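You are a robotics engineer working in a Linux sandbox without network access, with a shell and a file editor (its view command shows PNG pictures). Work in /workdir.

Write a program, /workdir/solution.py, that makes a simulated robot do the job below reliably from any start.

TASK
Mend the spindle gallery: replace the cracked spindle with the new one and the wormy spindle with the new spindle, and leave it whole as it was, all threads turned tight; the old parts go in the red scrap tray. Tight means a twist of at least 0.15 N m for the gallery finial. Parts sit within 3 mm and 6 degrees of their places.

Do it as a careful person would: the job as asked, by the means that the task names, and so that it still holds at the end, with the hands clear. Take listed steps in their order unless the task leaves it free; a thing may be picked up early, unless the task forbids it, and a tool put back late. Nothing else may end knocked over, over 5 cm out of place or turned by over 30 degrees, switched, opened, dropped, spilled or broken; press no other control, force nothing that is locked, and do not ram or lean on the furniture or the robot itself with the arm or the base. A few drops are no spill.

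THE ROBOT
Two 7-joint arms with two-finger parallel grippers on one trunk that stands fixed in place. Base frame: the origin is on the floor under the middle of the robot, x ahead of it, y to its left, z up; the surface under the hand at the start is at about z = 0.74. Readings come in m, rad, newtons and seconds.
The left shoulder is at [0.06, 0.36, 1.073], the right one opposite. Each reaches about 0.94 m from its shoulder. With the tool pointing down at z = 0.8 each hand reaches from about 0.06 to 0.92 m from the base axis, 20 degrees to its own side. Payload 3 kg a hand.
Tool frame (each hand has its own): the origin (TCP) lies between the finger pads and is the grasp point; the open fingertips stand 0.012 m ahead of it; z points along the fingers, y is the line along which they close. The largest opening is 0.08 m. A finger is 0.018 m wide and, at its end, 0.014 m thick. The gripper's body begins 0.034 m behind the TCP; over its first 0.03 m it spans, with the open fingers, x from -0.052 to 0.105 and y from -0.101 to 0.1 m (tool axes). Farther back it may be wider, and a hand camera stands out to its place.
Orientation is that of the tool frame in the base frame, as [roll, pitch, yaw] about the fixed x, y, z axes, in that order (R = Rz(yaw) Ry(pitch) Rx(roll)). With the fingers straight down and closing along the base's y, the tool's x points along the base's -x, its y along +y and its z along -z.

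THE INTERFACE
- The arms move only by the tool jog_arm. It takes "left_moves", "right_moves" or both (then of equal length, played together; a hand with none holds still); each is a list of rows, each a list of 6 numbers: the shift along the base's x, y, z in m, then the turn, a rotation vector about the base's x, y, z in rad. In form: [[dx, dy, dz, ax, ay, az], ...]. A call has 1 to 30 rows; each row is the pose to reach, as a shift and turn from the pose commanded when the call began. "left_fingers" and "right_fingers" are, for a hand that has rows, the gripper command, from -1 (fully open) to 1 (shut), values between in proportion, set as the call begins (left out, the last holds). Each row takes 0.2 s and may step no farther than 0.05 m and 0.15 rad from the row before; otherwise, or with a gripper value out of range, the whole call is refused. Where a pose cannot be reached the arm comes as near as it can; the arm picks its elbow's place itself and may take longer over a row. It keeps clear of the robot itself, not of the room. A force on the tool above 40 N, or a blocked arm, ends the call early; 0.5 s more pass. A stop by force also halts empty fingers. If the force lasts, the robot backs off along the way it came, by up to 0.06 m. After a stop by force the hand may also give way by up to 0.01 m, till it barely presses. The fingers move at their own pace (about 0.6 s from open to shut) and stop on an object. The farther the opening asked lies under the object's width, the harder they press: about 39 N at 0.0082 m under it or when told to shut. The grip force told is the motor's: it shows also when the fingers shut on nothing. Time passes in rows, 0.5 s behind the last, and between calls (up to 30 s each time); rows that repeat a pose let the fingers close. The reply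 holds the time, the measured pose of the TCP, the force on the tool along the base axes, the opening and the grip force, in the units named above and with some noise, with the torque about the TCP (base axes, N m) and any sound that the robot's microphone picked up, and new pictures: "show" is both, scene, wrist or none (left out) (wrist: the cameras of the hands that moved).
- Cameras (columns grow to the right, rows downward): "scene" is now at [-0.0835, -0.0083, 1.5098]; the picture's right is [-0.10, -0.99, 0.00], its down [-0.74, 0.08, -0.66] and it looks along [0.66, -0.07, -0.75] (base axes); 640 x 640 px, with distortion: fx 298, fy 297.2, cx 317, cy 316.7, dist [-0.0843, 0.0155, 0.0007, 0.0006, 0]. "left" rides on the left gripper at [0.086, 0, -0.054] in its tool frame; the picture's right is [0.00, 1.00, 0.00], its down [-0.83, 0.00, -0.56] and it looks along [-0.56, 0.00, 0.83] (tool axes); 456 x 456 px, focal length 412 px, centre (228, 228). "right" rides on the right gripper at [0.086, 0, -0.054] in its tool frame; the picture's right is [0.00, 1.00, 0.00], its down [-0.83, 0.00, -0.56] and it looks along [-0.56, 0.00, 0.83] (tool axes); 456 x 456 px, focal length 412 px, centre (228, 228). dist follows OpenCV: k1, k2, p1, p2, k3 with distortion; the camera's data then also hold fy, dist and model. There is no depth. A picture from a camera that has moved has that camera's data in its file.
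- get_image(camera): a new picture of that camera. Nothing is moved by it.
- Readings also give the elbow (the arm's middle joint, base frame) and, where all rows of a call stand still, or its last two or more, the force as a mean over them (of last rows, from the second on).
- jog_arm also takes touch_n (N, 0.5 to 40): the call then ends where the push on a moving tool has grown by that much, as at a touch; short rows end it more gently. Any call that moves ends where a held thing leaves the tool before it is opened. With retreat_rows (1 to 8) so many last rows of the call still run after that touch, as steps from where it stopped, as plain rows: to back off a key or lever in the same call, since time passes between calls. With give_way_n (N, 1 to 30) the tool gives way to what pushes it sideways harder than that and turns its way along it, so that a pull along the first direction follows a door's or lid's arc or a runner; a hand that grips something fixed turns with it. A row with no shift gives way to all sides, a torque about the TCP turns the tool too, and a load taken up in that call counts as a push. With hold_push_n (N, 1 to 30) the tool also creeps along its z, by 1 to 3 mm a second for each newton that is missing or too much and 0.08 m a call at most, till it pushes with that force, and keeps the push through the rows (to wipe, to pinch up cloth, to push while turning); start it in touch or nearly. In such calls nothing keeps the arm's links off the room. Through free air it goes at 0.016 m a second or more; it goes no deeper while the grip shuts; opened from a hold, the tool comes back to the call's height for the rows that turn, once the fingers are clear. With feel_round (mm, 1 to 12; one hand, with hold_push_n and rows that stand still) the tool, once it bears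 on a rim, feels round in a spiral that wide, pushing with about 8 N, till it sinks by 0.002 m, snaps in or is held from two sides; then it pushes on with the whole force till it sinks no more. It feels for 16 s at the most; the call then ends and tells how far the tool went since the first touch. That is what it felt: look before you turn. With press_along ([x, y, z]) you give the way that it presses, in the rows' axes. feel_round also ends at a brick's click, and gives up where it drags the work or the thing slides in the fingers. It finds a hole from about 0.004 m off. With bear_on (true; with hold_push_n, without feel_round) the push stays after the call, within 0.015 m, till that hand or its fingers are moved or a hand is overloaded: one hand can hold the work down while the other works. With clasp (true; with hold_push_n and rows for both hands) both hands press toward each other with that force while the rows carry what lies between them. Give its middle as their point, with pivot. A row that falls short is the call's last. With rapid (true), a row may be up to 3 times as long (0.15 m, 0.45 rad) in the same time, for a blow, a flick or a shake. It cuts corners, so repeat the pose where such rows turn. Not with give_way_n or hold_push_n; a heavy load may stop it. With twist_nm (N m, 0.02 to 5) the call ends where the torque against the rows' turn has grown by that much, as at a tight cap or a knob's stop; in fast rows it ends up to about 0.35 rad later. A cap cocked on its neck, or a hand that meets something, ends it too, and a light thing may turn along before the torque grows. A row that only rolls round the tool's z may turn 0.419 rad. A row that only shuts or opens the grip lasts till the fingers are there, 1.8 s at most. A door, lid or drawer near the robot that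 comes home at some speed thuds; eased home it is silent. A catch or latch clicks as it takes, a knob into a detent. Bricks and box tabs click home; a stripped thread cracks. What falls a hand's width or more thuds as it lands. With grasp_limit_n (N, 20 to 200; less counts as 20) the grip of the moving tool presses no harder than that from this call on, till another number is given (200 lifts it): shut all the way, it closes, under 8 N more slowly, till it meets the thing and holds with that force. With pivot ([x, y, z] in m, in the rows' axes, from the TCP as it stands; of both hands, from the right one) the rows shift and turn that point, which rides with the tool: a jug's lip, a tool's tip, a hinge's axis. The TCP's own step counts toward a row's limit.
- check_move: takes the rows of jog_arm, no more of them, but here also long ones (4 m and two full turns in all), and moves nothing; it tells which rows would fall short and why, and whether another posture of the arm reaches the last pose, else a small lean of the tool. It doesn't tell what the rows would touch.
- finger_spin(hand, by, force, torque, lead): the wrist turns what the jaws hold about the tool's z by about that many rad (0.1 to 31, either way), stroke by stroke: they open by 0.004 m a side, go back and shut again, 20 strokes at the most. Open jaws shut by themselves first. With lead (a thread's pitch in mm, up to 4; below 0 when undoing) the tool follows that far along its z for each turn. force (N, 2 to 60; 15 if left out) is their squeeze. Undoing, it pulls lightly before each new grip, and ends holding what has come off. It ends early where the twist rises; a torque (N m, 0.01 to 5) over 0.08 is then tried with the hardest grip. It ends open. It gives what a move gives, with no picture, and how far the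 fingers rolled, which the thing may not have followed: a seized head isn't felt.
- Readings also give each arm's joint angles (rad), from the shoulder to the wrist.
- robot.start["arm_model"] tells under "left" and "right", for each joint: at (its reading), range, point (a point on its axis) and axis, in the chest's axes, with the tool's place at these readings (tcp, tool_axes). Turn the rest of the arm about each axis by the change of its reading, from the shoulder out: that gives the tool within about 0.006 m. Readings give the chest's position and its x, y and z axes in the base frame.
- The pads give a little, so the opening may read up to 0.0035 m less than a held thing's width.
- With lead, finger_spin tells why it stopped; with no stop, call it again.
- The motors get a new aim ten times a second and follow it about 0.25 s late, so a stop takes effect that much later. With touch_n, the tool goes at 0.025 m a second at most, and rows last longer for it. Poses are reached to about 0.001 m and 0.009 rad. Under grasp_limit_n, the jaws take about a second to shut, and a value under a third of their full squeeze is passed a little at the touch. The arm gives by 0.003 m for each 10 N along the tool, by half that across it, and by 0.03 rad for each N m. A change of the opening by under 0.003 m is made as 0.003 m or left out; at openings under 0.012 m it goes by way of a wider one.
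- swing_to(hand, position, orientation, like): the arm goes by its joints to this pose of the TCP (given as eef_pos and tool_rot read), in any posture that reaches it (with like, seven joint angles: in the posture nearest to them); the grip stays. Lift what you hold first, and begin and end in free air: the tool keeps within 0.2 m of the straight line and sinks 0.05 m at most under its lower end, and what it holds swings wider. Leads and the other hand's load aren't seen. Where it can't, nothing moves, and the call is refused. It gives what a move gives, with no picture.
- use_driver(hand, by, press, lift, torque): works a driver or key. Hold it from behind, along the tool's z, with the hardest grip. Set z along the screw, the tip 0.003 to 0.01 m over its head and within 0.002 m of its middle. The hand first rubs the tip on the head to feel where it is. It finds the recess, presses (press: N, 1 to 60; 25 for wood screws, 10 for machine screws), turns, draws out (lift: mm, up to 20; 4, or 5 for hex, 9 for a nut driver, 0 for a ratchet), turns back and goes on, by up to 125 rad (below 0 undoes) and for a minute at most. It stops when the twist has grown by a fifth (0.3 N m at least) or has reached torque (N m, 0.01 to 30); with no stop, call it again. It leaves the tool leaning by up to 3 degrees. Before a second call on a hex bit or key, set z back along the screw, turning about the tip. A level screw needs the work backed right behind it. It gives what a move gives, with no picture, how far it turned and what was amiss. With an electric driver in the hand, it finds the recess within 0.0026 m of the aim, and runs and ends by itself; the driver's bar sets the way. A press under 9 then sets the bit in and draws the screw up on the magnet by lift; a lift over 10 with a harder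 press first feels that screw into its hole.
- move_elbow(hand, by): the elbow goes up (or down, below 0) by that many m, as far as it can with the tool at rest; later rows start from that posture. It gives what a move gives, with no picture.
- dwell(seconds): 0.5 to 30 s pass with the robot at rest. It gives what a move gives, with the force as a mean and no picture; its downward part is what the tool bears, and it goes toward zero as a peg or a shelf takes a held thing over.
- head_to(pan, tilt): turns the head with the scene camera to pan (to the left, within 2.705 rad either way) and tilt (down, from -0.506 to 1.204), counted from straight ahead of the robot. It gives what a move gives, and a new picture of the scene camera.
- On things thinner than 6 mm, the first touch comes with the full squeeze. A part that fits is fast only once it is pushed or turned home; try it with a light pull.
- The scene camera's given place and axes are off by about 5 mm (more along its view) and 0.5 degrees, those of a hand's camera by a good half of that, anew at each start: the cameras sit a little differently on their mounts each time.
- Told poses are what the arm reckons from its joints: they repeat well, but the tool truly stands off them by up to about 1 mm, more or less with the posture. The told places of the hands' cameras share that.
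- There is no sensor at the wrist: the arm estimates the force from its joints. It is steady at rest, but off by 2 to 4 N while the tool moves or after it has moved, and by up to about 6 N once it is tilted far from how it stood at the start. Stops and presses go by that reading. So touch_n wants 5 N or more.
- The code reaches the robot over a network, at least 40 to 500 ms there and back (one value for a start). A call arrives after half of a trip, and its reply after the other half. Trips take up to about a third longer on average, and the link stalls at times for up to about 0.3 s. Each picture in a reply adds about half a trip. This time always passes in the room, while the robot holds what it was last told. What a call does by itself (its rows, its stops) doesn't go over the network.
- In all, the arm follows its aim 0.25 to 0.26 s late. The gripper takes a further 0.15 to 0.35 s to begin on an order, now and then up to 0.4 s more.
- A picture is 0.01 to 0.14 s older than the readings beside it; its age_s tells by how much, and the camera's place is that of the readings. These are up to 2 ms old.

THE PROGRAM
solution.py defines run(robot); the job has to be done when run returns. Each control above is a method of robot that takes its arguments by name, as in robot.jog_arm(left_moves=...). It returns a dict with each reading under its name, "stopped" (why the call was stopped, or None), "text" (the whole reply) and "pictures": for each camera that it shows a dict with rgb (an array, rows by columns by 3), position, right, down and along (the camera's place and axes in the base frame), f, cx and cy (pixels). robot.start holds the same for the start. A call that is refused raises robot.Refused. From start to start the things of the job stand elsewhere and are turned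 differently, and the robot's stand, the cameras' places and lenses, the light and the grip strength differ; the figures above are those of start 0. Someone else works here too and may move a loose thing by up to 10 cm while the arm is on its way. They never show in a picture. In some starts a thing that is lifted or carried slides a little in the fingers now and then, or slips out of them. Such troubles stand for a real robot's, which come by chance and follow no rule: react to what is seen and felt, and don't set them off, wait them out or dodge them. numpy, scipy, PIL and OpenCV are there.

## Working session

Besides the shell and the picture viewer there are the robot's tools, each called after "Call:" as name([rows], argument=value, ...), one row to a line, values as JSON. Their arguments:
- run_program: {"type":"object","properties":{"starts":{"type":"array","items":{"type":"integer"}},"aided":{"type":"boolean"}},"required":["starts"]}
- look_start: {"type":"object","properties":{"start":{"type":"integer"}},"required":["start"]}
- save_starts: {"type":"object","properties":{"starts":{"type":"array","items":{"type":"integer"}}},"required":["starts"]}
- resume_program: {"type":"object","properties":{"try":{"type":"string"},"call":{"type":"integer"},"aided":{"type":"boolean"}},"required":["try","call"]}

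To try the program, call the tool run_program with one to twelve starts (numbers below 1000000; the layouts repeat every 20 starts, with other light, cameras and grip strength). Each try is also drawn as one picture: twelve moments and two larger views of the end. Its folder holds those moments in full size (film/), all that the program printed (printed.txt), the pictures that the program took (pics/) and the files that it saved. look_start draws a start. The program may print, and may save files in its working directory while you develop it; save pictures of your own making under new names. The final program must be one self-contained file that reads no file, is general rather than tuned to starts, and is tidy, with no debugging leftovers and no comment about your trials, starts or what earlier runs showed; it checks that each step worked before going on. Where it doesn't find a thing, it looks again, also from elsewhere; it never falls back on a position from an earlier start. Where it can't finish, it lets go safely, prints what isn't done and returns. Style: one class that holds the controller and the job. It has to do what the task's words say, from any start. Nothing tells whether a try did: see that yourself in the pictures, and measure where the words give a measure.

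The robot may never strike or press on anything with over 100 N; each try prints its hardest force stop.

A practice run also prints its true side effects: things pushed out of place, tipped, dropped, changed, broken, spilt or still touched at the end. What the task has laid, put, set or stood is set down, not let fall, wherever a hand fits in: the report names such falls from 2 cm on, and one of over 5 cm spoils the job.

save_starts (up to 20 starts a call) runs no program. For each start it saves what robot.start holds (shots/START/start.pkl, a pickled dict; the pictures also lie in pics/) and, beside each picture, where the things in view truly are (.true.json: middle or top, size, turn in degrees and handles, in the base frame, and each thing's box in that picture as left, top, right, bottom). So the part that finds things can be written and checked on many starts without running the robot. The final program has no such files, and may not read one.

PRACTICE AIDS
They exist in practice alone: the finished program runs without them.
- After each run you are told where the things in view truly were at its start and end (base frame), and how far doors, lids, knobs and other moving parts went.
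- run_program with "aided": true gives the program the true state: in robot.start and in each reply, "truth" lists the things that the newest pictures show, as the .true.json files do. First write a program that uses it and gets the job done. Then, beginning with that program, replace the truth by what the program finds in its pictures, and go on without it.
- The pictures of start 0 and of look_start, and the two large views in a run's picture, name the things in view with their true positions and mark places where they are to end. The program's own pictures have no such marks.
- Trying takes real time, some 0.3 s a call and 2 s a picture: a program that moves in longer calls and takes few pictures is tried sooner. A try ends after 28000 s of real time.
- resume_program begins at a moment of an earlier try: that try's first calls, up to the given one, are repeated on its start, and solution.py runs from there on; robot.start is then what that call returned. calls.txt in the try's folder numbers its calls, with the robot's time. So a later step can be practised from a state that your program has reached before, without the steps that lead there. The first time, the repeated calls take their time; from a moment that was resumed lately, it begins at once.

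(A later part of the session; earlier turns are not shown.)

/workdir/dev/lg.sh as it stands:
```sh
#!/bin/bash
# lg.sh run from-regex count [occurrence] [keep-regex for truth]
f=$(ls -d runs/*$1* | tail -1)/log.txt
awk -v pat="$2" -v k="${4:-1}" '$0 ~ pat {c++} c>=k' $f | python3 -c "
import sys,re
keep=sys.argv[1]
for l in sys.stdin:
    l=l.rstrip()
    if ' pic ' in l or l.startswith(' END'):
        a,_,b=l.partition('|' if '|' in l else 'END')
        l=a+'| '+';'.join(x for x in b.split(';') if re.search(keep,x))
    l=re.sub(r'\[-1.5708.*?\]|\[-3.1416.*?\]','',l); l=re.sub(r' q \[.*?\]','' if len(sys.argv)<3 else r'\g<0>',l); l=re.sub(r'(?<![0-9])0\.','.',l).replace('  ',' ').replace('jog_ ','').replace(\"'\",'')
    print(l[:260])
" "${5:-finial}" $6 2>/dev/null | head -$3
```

```bash
cd /workdir && dev/lg.sh 017_start41 "> grasp left cracked" 9 1 "cracked"; echo; dev/lg.sh 017_start51 "> grasp left wormy" 9 1 "wormy"; echo;  dev/lg.sh 017_start47 "> grasp right top rail" 6 1 "rail"; echo; dev/lg.sh 017_start53 "> grasp right top rail" 6 1 "rail"; grep -h "END" runs/017_start{41,51,53}/log.txt | tr ';' '\n' | grep "cracked\|wormy\|rail"; echo; dev/lg.sh 017_start43 "> start_finial" 30 1 "finial|base" | grep -v "n1 ->\|Trace\|File\|~~"
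```

```text
  > grasp left cracked spindle <[.6693 .0461 .7742] h.0 t.0>
   #109 391.4s l n1 {left_fingers: 1.0} -> [.6691, .046, .8575] [-3.141, .703, 3.138] F [-.9, .3, .2] Tz -.22 o .0176 35.0
 > draw_out left
   #110 393.4s l n5 {touch_n: 30} -> [.6694, .0457, .8775] [-3.141, .703, 3.138] F [-.4, .4, 2.5] Tz -.29 o .0176 34.7
 > lay_in_tray
   #111 395.0s l n3 -> [.6694, .0464, .9859] [3.14, .702, 3.138] F [-1.0, -.1, -.4] Tz -.2 o .0 27.3 !! stopped in row 3 (left hand): the held thing left the tool; the commanded pose is now the measured one
  XX lay_in_tray the cracked spindle slipped out of the left hand
  #112 397.2s l n4 {touch_n: 20} -> [.6688, .0462, 1.0159] [-3.141, .703, 3.138] F [-1.1, -.8, .2] Tz -.25 o .0 25.7
 > scrap_spindle cracked spindle 102

  > grasp left wormy spindle <[ .6694 -.108  .7743] h.1 t.0>
   #176 480.8s l n1 {left_fingers: 1.0} -> [.6693, -.1083, .8572] [-3.141, .7, -3.137] F [-2.0, -.8, -2.5] Tz .03 o .0177 29.4
 > draw_out left
   #177 482.7s l n5 {touch_n: 30} -> [.6695, -.1074, .8776] [-3.141, .7, -3.138] F [-1.1, -.9, -3.0] Tz -.02 o .0177 29.0
 > lay_in_tray
   #178 484.2s l n3 -> [.6696, -.1069, .9853] [-3.14, .7, -3.138] F [-.8, -.7, -1.3] Tz .07 o .0 22.8 !! stopped in row 3 (left hand): the held thing left the tool; the commanded pose is now the measured one
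  XX lay_in_tray the wormy spindle slipped out of the left hand
  #179 486.3s l n3 {touch_n: 20} -> [.6696, -.1065, 1.0153] [-3.138, .7, -3.138] F [-1.8, -1.2, -2.3] Tz -.01 o .0 23.3
 > scrap_spindle wormy spindle -52

 > grasp right top rail <[ .6678 -.0549 .8691] h.1 t.0>
   #107 390.9s r n1 {right_fingers: 1.0} -> [.6682, -.0547, .8715] [-3.14, .005, -1.571] F [.2, .9, -1.7] Tz .14 o .0339 40.4
  #108 393.1s r n7 {touch_n: 15} -> [.668, -.0553, .9013] [-3.14, .005, -1.571] F [-.3, .8, -3.1] Tz -.05 o .0339 40.6
  #109 394.0s r n1 -> [.6678, -.0552, .9222] [3.141, .005, -1.571] F [.4, -.7, -3.6] Tz .08 o .0339 41.4
  #110 397.8s r n14 -> [.6689, -.605, .9226] [-3.138, .002, -1.569] F [.7, .6, -.7] Tz .13 o .0238 .1 !! heard: thud stopped in row 14 (right hand): the held thing left the tool; the commanded pose is now the measured one
 XX lift_rail the right hand met something (stopped in row 14 (right hand): the held thing left the tool; the commanded pose is now the measured one)

 > grasp right top rail <[ .6189 -.0045 .8693] h-.1 t.0>
   #94 351.3s r n1 {right_fingers: 1.0} -> [.6189, -.0047, .8718] [3.142, .004, -1.572] F [.0, 2.7, .8] Tz .15 o .0339 26.5
  #95 353.6s r n7 {touch_n: 15} -> [.6191, -.0045, .9025] [3.142, .004, -1.572] F [1.0, 1.1, -2.1] Tz -.12 o .0339 27.4
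  #96 354.8s r n1 -> [.6191, -.0048, .9217] [3.14, .004, -1.572] F [.3, -1.1, -1.4] Tz .0 o .0339 27.3
  #97 356.8s r n14 -> [.6186, -.1948, .9223] [-3.135, .002, -1.569] F [.3, .0, -.3] Tz .02 o .0 21.1 !! stopped in row 5 (right hand): the held thing left the tool; the commanded pose is now the measured one
 XX lift_rail the top rail slipped out of the right hand
 top rail [0.672, -0.605, 0.918] y-90 t0
 cracked sp [0.598, 0.049, 0.763] y-88 t108
 wormy sp [0.67, -0.107, 0.818] y-90 t0
 top rail [0.671, -0.604, 0.92] y-90 t0
 cracked sp [0.526, -0.176, 0.754] y22 t91
 wormy sp [0.621, -0.134, 0.767] y-72 t115
 top rail [0.619, -0.092, 0.886] y-90 t3
 cracked sp [0.62, 0.097, 0.818] y-90 t0
 wormy sp [0.619, -0.057, 0.818] y-90 t0

 > start_finial [ .6685 -.0558 .8758]
  #269 570.5s r n5 -> [.4303, .0648, .9224] [3.138, -.002, -.789] F [-.5, .1, -1.1] Tz .14 o .025 37.2
  #270 574.8s r n19 -> [.6676, -.0549, .9204] [-3.142, .0, -3.133] F [-.5, 1.1, -.8] Tz .12 o .025 36.9
  #276 581.1s r n10 {touch_n: 5} -> [.6683, -.055, .8956] [-3.141, .0, -3.14] F [.8, .2, .6] Tz .12 o .025 36.8 !! stopped in row 8 (right hand): the force on the tool changed by as much as was asked; the commanded pose now lies on the rows line, as far along 
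  #277 pic right | finial [.669, -.056, .897] y146 t0; base [.67, -.056, .817] y-90 t0
   fit gold <[ .6702 -.0549 .8818] h.3 t.8> s.42 c.85
 > tighten_finial [ .6685 -.0558 .8758]
  #278 645.4s fing r n0 {by: 31, force: 15, torque: .3, lead: 1.0} -> [.6691, -.0552, .8944] [3.131, -.014, 1.382] F [-.9, 1.1, -1.1] Tz .01 o .039 .1 !! fingers rolled: 17.453 strokes: 7
 > centre_on_finial right [ .6685 -.0558 .8758]
   #279 pic right | finial [.669, -.056, .894] y-133 t0; base [.669, -.056, .817] y-90 t0
   fit gold <[ .6687 -.056  .8766] h.0 t.1> s.49 c.58
   fit gold <[ .6683 -.0557 .8795] h.0 t.3> s.55 c.70
   fit gold <[ .6683 -.0555 .8796] h.0 t.3> s.64 c.68
   fit gold <[ .6687 -.0559 .8813] h-.0 t.0> s.39 c.56
 < centre_on_finial .0038
  #285 712.7s fing r n0 {by: 31, force: 15, torque: .3, lead: 1.0} -> [.669, -.0547, .8911] [3.136, -.003, 1.367] F [.4, .8, .3] Tz .25 o .039 .1 !! fingers rolled: 15.708 strokes: 6
 > centre_on_finial right [ .6685 -.0558 .8758]
   #286 pic right | finial [.669, -.056, .892] y47 t0; base [.669, -.056, .817] y-90 t0
   fit gold <[ .6683 -.0557 .8769] h.0 t.3> s.53 c.69
   fit gold <[ .6683 -.0557 .877 ] h.0 t.3> s.54 c.68
```

```bash
cd /workdir && wc -l src/*.py dev/hooks.py && cat src/a_vision.py
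```

```text
  423 src/a_vision.py
  721 src/b_job.py
   67 dev/hooks.py
 1211 total
"""Mends the spindle gallery: swaps its cracked and its wormy spindle for the new ones.

One hand unscrews the finial and holds the top rail aside while the other changes the spindles.
Things are found by their colour and outline, and measured by fitting their shapes to the edges
in the pictures. Shapes are given in mm; everything else is in m and rad.
"""
import itertools
from types import SimpleNamespace as NS

import cv2
import numpy as np
from scipy.ndimage import gaussian_filter1d
from scipy.spatial.transform import Rotation

MM = 0.001
X, Y, UP = np.eye(3)


# ---------------------------------------------------------------- poses

def turn(vector):
    return Rotation.from_rotvec(vector).as_matrix()


def pose(p=(0, 0, 0), R=None):
    T = np.eye(4)
    T[:3, 3] = p
    if R is not None:
        T[:3, :3] = R
    return T


def nudge(T, d):
    """T shifted by d[:3] and turned by d[3:], both in its own axes."""
    return T @ pose(d[:3], turn(d[3:]))


def place(T, points):
    return np.asarray(points, float) @ T[:3, :3].T + T[:3, 3]


def inverse(T):
    return pose(-T[:3, :3].T @ T[:3, 3], T[:3, :3].T)


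def raised(T, height):
    return pose(UP * height) @ T


def apart(A, B):
    return float(np.linalg.norm(A[:3, 3] - B[:3, 3]))


def heading(T):
    return float(np.arctan2(T[1, 0], T[0, 0]))


def tilt(T):
    return float(np.arccos(np.clip(T[2, 2], -1, 1)))


def unit(v):
    return v / np.maximum(np.linalg.norm(v, axis=-1, keepdims=True), 1e-12)


def lattice(span, step, axes=(X, Y)):
    """Shifts on a square grid that reaches span along each of the axes, both ways."""
    line = np.arange(-round(span / step), round(span / step) + 1) * step
    return np.array(list(itertools.product(line, repeat=len(axes)))) @ np.array(axes)


def turned(T, angles, axis=UP):
    """Copies of pose T, turned on the spot by each of the angles."""
    return [pose(T[:3, 3], turn(axis * angle) @ T[:3, :3]) for angle in angles]


# ---------------------------------------------------------------- shapes

def box(size, z, at=(0, 0)):
    low = np.array([at[0] - size[0] / 2, at[1] - size[1] / 2, z[0]]) * MM
    high = np.array([at[0] + size[0] / 2, at[1] + size[1] / 2, z[1]]) * MM
    return NS(kind='box', low=low, high=high)


def lathe(profile, at=(0, 0), lift=0):
    """A turned solid; the profile lists (height, radius) from the bottom up."""
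    z, r = np.array(profile, float).T * MM
    z, at = z + lift * MM, np.array(at) * MM
    return NS(kind='lathe', z=z, r=r, at=at, low=np.r_[at - r.max(), z[0]], high=np.r_[at + r.max(), z[-1]])


def bore(radius, z, at=(0, 0)):
    return NS(kind='bore', r=radius * MM, z=z * MM, at=np.array(at) * MM)


def thing(tint, shapes, trim=(), screens=()):
    """shapes have the tint; trim has edges to go by but another colour; screens only hide edges."""
    return NS(tint=tint, shapes=[*shapes, *trim], tinted=len(shapes),
              solids=[s for s in (*shapes, *trim, *screens) if s.kind != 'bore'])


def hidden(solids, points, eye, skin=0.15 * MM):
    """Which points have one of the solids between them and the eye."""
    way = eye - points
    way[np.abs(way) < 1e-9] = 1e-9
    out = np.zeros(len(points), bool)
    for s in solids:
        a, b = (s.low + skin - points) / way, (s.high - skin - points) / way
        enter = np.maximum(np.minimum(a, b).max(1), 0)
        leave = np.minimum(np.maximum(a, b).min(1), 1)
        hit = np.flatnonzero((enter < leave) & ~out)
        if s.kind == 'lathe' and len(hit):
            t = np.linspace(enter[hit], leave[hit], 40, axis=1)
            q = points[hit, None] + t[..., None] * way[hit, None]
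            radius = np.linalg.norm(q[..., :2] - s.at, axis=2)
            hit = hit[(radius < np.interp(q[..., 2], s.z, s.r) - skin).any(1)]
        out[hit] = True
    return out


def ring(at, radius, z, gap):
    angle = np.linspace(0, 2 * np.pi, int(np.clip(2 * np.pi * radius / gap, 12, 64)), endpoint=False)
    out = np.c_[np.cos(angle), np.sin(angle), 0 * angle]
    return np.r_[at, z] + radius * out, np.cross(UP, out), out


def outline(s, eye, gap):
    """Yields (points, tangents, outward directions, is-silhouette) for the edges of a shape."""
    if s.kind == 'bore':
        points, tangents, out = ring(s.at, s.r, s.z, gap / 2)
        if eye[2] > s.z:
            yield points, tangents, -out, np.ones(len(points), bool)
    elif s.kind == 'box':
        axes = np.eye(3)
        for k, i, j in ((0, 1, 2), (1, 2, 0), (2, 0, 1)):
            count = max(2, int((s.high[k] - s.low[k]) / gap / 2))
            along = np.linspace(s.low[k], s.high[k], count + 2)[1:-1]
            for (si, ci), (sj, cj) in itertools.product(((-1, s.low[i]), (1, s.high[i])),
                                                        ((-1, s.low[j]), (1, s.high[j]))):
                faces = int(si * (eye[i] - ci) > 0) + int(sj * (eye[j] - cj) > 0)
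                if faces:
                    yield (np.outer(along, axes[k]) + ci * axes[i] + cj * axes[j], np.tile(axes[k], (count, 1)),
                           np.tile(si * axes[i] + sj * axes[j], (count, 1)), np.full(count, faces == 1))
    else:
        z, r = np.r_[s.z[0], s.z, s.z[-1]], np.r_[0, s.r, 0]
        slope = unit(np.c_[np.diff(r), np.diff(z)])
        e = eye[:2] - s.at
        far, bearing = np.linalg.norm(e) + 1e-9, np.arctan2(e[1], e[0])
        for i, (dr, dz) in enumerate(slope):
            if i:
                points, tangents, out = ring(s.at, r[i], z[i], gap)
                normals = [b * out - a * UP for a, b in slope[i - 1:i + 1]]
                faces = sum(((n * (eye - points)).sum(1) > 0).astype(int) for n in normals)
                bend = slope[i - 1, 0] * dz - slope[i - 1, 1] * dr
                keep = ((faces == 1) & (bend > 0)) | ((faces == 2) & (bend > 0.6))
                yield points[keep], tangents[keep], (normals[0] + normals[1])[keep], faces[keep] == 1
            cosine = (r[i] + (eye[2] - z[i]) * dr / dz) / far if dz > 0.1 else 1.0
            count = round((z[i + 1] - z[i]) / gap)
            if abs(cosine) < 1 and count:
                share = (np.arange(count) + 0.5) / count
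                for angle in (bearing + np.arccos(cosine), bearing - np.arccos(cosine)):
                    out = np.array([np.cos(angle), np.sin(angle), 0])
                    step = (r[i + 1] - r[i]) * out + (z[i + 1] - z[i]) * UP
                    yield (np.r_[s.at, z[i]] + r[i] * out + np.outer(share, step), np.tile(unit(step), (count, 1)),
                           np.tile(dz * out - dr * UP, (count, 1)), np.ones(count, bool))


# ---------------------------------------------------------------- the things of the job

SPINDLE_PROFILE = [(-11.2, 2.75), (-9.3, 4.5), (0, 4.5), (0, 9.45), (7.8, 9.45), (10.4, 6.1), (15.2, 8.1),
                   (19.8, 6.1), (32.1, 10.45), (41.6, 10.5), (65.8, 5.85), (71.2, 8.15), (76, 6), (79.3, 9.5),
                   (87.6, 9.5), (87.6, 4.05), (96.2, 4.05), (98.5, 2.1)]
FINIAL_PROFILE = [(0, 13.1), (10.3, 13.1), (13.2, 7.5), (17.5, 9.3), (25, 7.1), (30, 0.2)]
POST_PROFILE = [(44, 11), (48.6, 7.85), (62.2, 12.2), (84, 7.85), (90.6, 11)]

# Places in the gallery's own axes: x across it, away from the robot, y along it, z up from its underside.
SLOTS = (-102, -52, 52, 102)
POSTS = (-152, 0, 152)
TABLE_Z, SLOT_Z, RAIL_Z, FINIAL_Z = -12, 22, 117, 124
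STAND_HOLES, STAND_Z = (-30, 30), 24

BOARD = [box((90, 389), (TABLE_Z, 0))] + [box((14, 33), (0, 16.5), (x, y)) for x in (-30, 30) for y in (-168, 168)]
FRAME = [box((44, 340), (0, SLOT_Z))] + [
    part for y in POSTS
    for part in (box((25.2, 25.2), (22, 44), (0, y)), lathe(POST_PROFILE, (0, y)), box((25, 25), (90.6, 109.8), (0, y)))]
STUD = lathe([(109.8, 2.9), (129, 2.9), (130, 2)])
PINS = [lathe([(109.8, 4), (120, 4), (122.5, 2.2)], (0, y)) for y in POSTS if y]


def rail_shapes(z):
    return [box((34, 340), (z - 7, z + 7))], [bore(5, z + 7, (0, y)) for y in SLOTS + POSTS if y]


def gallery(slots=SLOTS, rail=True, finial=True):
    """The gallery with spindles in these slots, and with or without its rail and finial."""
    spindles = [lathe(SPINDLE_PROFILE, (0, y), SLOT_Z) for y in slots]
    holes = [bore(4.9, SLOT_Z, (0, y)) for y in SLOTS if y not in slots]
    if not rail:
        return thing('teal', FRAME, [STUD, *PINS, *holes, *spindles], BOARD)
    bar, rail_holes = rail_shapes(RAIL_Z)
    top = lathe(FINIAL_PROFILE, lift=FINIAL_Z) if finial else STUD
    return thing('teal', FRAME + bar, [top, *rail_holes], BOARD + spindles)


def stand(holes=STAND_HOLES):
    """The stand with spindles in these holes."""
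    return thing('wood', [box((50, 120), (0, STAND_Z))] + [lathe(SPINDLE_PROFILE, (0, y), STAND_Z) for y in holes],
                 [bore(4.9, STAND_Z, (0, y)) for y in STAND_HOLES if y not in holes])


SPINDLE = thing('wood', [lathe(SPINDLE_PROFILE)])
FINIAL = thing('gold', [lathe(FINIAL_PROFILE)])
RAIL = thing('teal', *rail_shapes(0))
TRAY = thing('red', [box((135, 190), (0, 35))])
TRAY_FLOOR = 4
TRAY_WALLS = [box((135, 190), (0, TRAY_FLOOR))] + [
    wall for k in (-1, 1) for wall in (box((3, 190), (0, 35), (66 * k, 0)), box((135, 3), (0, 35), (0, 93.5 * k)))]


# ---------------------------------------------------------------- pictures

def ramp(value, low, high):
    return np.clip((value - low) / (high - low), 0, 1)


def make_view(picture, mount=np.zeros(6), covers=()):
    """A picture with its camera's pose and its colour maps; covers are (solids, pose) that block the sight."""
    told = pose(picture['position'], Rotation.from_matrix(
        np.c_[picture['right'], picture['down'], picture['along']]).as_matrix())
    rgb = cv2.GaussianBlur(np.asarray(picture['rgb'], np.float32), (0, 0), 0.6)
    level = np.log(cv2.GaussianBlur(rgb, (0, 0), 0.7) + 8)
    hue = level[..., :2] - level[..., 1:]
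    hue -= np.median(np.vstack([hue[np.abs(hue).max(2) < 0.15], np.zeros((1, 2), np.float32)]), 0)
    reddish, yellowish = hue[..., 0], hue[..., 1]
    red, gold = ramp(reddish - yellowish, 0.2, 0.5), ramp(yellowish, 0.4, 0.6) * ramp(reddish, -0.2, 0.0)
    tints = dict(teal=ramp(-reddish, 0.1, 0.4), red=red, gold=gold,
                 wood=ramp(yellowish, 0.07, 0.18) * ramp(reddish, -0.15, 0.0) * (1 - red) * (1 - gold),
                 plain=1 - ramp(np.abs(hue).max(2), 0.1, 0.2))
    return NS(rgb=rgb, tints=tints, told=told, eye=nudge(told, mount), covers=list(covers),
              focal=np.array([picture['f'], picture.get('fy', picture['f'])]),
              centre=np.array([picture['cx'], picture['cy']]), dist=picture.get('dist'))


def tinted(view, tint):
    """The view with one of its colour maps in place of the picture, which leaves few edges to mistake."""
    return NS(**{**vars(view), 'rgb': np.dstack([view.tints[tint] * 200] * 3).astype(np.float32)})


def project(view, points, eye=None):
    q = place(inverse(view.eye if eye is None else eye), points)
    depth = np.maximum(q[..., 2], 1e-4)
    x, y = np.clip(q[..., 0] / depth, -2, 2), np.clip(q[..., 1] / depth, -2, 2)
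    if view.dist is not None:
        k1, k2, p1, p2, k3 = view.dist
        r2 = x * x + y * y
        gain = 1 + r2 * (k1 + r2 * (k2 + r2 * k3))
        x, y = (x * gain + 2 * p1 * x * y + p2 * (r2 + 2 * x * x), y * gain + 2 * p2 * x * y + p1 * (r2 + 2 * y * y))
    return np.stack([x, y], -1) * view.focal + view.centre


def in_frame(view, pixels, margin=0):
    rows, columns = view.rgb.shape[:2]
    u, v = pixels[..., 0], pixels[..., 1]
    return (u >= margin) & (v >= margin) & (u <= columns - 1 - margin) & (v <= rows - 1 - margin)


def sample(image, pixels):
    flat = np.asarray(pixels, np.float32).reshape(-1, 2)
    padded = np.zeros((len(flat) // 1000 + 1, 1000, 2), np.float32)
    padded.reshape(-1, 2)[:len(flat)] = flat
    values = cv2.remap(image, padded, None, cv2.INTER_LINEAR, borderMode=cv2.BORDER_REPLICATE)
    return values.reshape(-1, *image.shape[2:])[:len(flat)].reshape(*pixels.shape[:-1], *image.shape[2:])


def in_sight(view, points):
    out = in_frame(view, project(view, points), 3)
    for solids, T in view.covers:
        back = inverse(T)
        out &= ~hidden(solids, place(back, points), place(back, view.eye[:3, 3]))
    return out


def pixel_size(view, T):
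    return max(apart(view.eye, T), 0.1) / view.focal[0]


def trace(view, what, T, spacing=3.0):
    """The visible edge points of a thing at pose T, with their pixels and outward normals there."""
    eye = place(inverse(T), view.eye[:3, 3])
    parts = [(*edge, np.full(len(edge[0]), i < what.tinted)) for i, s in enumerate(what.shapes)
             for edge in outline(s, eye, spacing * pixel_size(view, T))]
    points, tangents, outward, silhouette, coloured = (np.concatenate(c) for c in zip(*parts))
    keep = np.flatnonzero(in_sight(view, place(T, points)))
    keep = keep[~hidden(what.solids, points[keep], eye)]
    points = points[keep]
    pixels = project(view, place(T, points))
    along = unit(project(view, place(T, points + 1e-4 * tangents[keep])) - pixels)
    normals = np.c_[along[:, 1], -along[:, 0]]
    out = project(view, place(T, points + 1e-4 * outward[keep])) - pixels
    normals *= np.where((normals * out).sum(1) < 0, -1, 1)[:, None]
    return NS(points=points, pixels=pixels, normals=normals, silhouette=silhouette[keep], tinted=coloured[keep])


def contrast(view, what, T, shifts, inset):
    """For each shift of pose T: how far the thing's tint lies just inside its outline and not just outside."""
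    marks = trace(view, what, T, 5.0)
    rim = np.flatnonzero(marks.silhouette & marks.tinted)
    if len(rim) < 8:
        return np.zeros(len(shifts))
    rim = rim[np.linspace(0, len(rim) - 1, min(len(rim), 70)).astype(int)]
    pixels = project(view, place(T, marks.points[rim]) + shifts[:, None])
    out = max(1.5, inset / pixel_size(view, T)) * marks.normals[rim]
    tint = view.tints[what.tint]
    return ((sample(tint, pixels - out) - sample(tint, pixels + out)) * in_frame(view, pixels)).mean(1)


def search(view, what, poses, shifts, inset, count=1):
    """The best few of all poses with all shifts, by contrast, no two at the same place and turned alike."""
    scores = np.array([contrast(view, what, T, shifts, inset) for T in poses])
    found = []
    for _ in range(count):
        i, j = np.unravel_index(scores.argmax(), scores.shape)
        found.append(pose(shifts[j]) @ poses[i])
        alike = [np.trace(T[:3, :3].T @ poses[i][:3, :3]) > 2.5 for T in poses]
        scores[np.ix_(alike, np.linalg.norm(shifts - shifts[j], axis=1) < 4 * inset)] = -1
    return found


def find_edges(view, marks, reach):
    """For each mark, how far along its normal the clearest edge within reach lies, and how sure that is."""
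    steps = np.arange(-reach - 2, reach + 2.01, 0.5)
    along = marks.normals[:, ::-1] * [-1, 1]
    lines = marks.pixels[:, None] + steps[None, :, None] * marks.normals[:, None]
    colours = sum(sample(view.rgb, lines + k * along[:, None]) for k in (-1, 0, 1)) / 3
    slope = np.linalg.norm(gaussian_filter1d(colours, 1.4, axis=1, order=1, mode='nearest'), axis=2) * 2
    clarity = slope / (np.linalg.norm(colours, axis=2).mean(1, keepdims=True) + 40)
    peak = (slope >= np.roll(slope, 1, 1)) & (slope > np.roll(slope, -1, 1)) & (np.abs(steps) <= reach)
    merit = peak * clarity / (clarity + 0.04) * np.exp(-0.5 * (steps / reach) ** 2)
    best = np.clip(merit.argmax(1), 1, len(steps) - 2)
    rows = np.arange(len(best))
    a, b, c = (slope[rows, best + k] for k in (-1, 0, 1))
    offset = steps[best] + 0.5 * np.clip((a - c) / np.minimum(2 * (a - 2 * b + c), -1e-6), -0.5, 0.5)
    return offset, peak[rows, best] * ramp(clarity[rows, best], 0.008, 0.038)


def fit(views, what, T, spread, reach=6, axes=None, mount=None):
    """Refines pose T so that the thing's edges lie on those in the pictures, up to reach pixels away.

    spread is how far the pose may be off, along and about its own axes or those of the pose axes. With
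    a mount, the camera's offset from its told place is refined too. support is the share of the outline
    that was found.
    """
    axes = T if axes is None else axes
    rest = inverse(axes) @ T
    spread, x = np.maximum(spread, 1e-6), np.zeros(6)
    if mount is not None:
        spread, x = np.r_[spread, [3 * MM] * 3, [0.006] * 3], np.r_[x, mount]
    for reach in np.geomspace(reach, 2, 4 + int(reach / 2)).round():
        found = []
        for view in views:
            if mount is not None:
                view.eye = nudge(view.told, x[6:])
            marks = trace(view, what, nudge(axes, x[:6]) @ rest)
            if marks.silhouette.sum() >= 6:
                offset, sure = find_edges(view, marks, reach)
                found.append((view, marks, marks.pixels + offset[:, None] * marks.normals, sure))
        if not found:
            return NS(T=T, support=0.0, contrast=0.0, mount=mount)

        def misses(x):
            at = nudge(axes, x[:6]) @ rest
            return np.concatenate([
                ((project(v, place(at, m.points), None if mount is None else nudge(v.told, x[6:])) - seen)
                 * m.normals).sum(1) for v, m, seen, _ in found])

        sure, miss = np.concatenate([f[3] for f in found]), misses(x)
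        J = np.stack([(misses(x + 1e-5 * e) - miss) / 1e-5 for e in np.eye(len(x))], 1) * spread
        step = np.zeros(len(x))
        for scale in np.geomspace(reach / 2, max(0.6, reach / 6), 6):
            weight = sure / (1 + ((miss + J @ step) / scale) ** 2) ** 2 / 4
            step = -np.linalg.solve(J.T @ (J * weight[:, None]) + np.eye(len(x)), J.T @ (weight * miss) + x / spread)
        x = x + step * spread
    good = (np.abs(miss + J @ step) < 1.0) & (sure > 0.3)
    T = nudge(axes, x[:6]) @ rest
    return NS(T=T, support=float(good[np.concatenate([f[1].silhouette for f in found])].mean()), mount=x[6:],
              contrast=float(np.mean([contrast(f[0], what, T, np.zeros((1, 3)), 1.5 * MM) for f in found])))


def gaps(points, obstacles):
    """How far each point is from the nearest of the obstacles, which are (solids, pose)."""
    gap = np.full(len(points), np.inf)
    for solids, T in obstacles:
        local = place(inverse(T), points)
        for s in solids:
            gap = np.minimum(gap, np.linalg.norm(local - np.clip(local, s.low, s.high), axis=1))
    return gap


def locate(view, what, guess, span, angles=(0,), spread=(5 * MM, 5 * MM, 0, 0, 0, 0.05), avoid=()):
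    """The best fit of a thing that stands level within span of the guess, turned by one of the angles."""
    step = np.clip(span / 30, 3 * MM, 8 * MM)
    shifts = lattice(span, step)
    shifts = shifts[gaps(guess[:3, 3] + shifts, avoid) > 0.02]
    pitch = abs(angles[1] - angles[0]) if len(angles) > 1 else 0.0
    fits = []
    for T in search(view, what, turned(guess, angles), shifts, 4 * MM, count=3):
        finer = turned(T, np.unique(np.linspace(-0.6, 0.6, 7) * pitch))
        T, = search(view, what, finer, lattice(1.5 * step, step / 4), 2 * MM)
        fits.append(fit([view], what, T, spread, reach=np.clip(3 * MM / pixel_size(view, T), 2, 6)))
    return max(fits, key=lambda f: f.support * f.contrast)


def blemishes(view, T):
    """Of the side of a spindle that faces the camera: the share that is dark, and the longest dark mark."""
    eye = place(inverse(T), view.eye[:3, 3])
    z, angle = np.meshgrid(np.arange(22, 64, 0.5) * MM, np.arctan2(eye[1], eye[0]) + np.linspace(-0.9, 0.9, 33),
                           indexing='ij')
    radius = np.interp(z, SPINDLE.shapes[0].z, SPINDLE.shapes[0].r)
    points = np.stack([radius * np.cos(angle), radius * np.sin(angle), z], -1)
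    skin = sample(view.rgb, project(view, place(T, points))).sum(2)
    dark = skin < 0.62 * cv2.morphologyEx(skin, cv2.MORPH_CLOSE, np.ones((15, 15), np.uint8))
    stats = cv2.connectedComponentsWithStats(dark.astype(np.uint8))[2]
    return NS(share=float(dark.mean()), length=stats[1:, cv2.CC_STAT_HEIGHT].max(initial=0) * 0.5 * MM)
```

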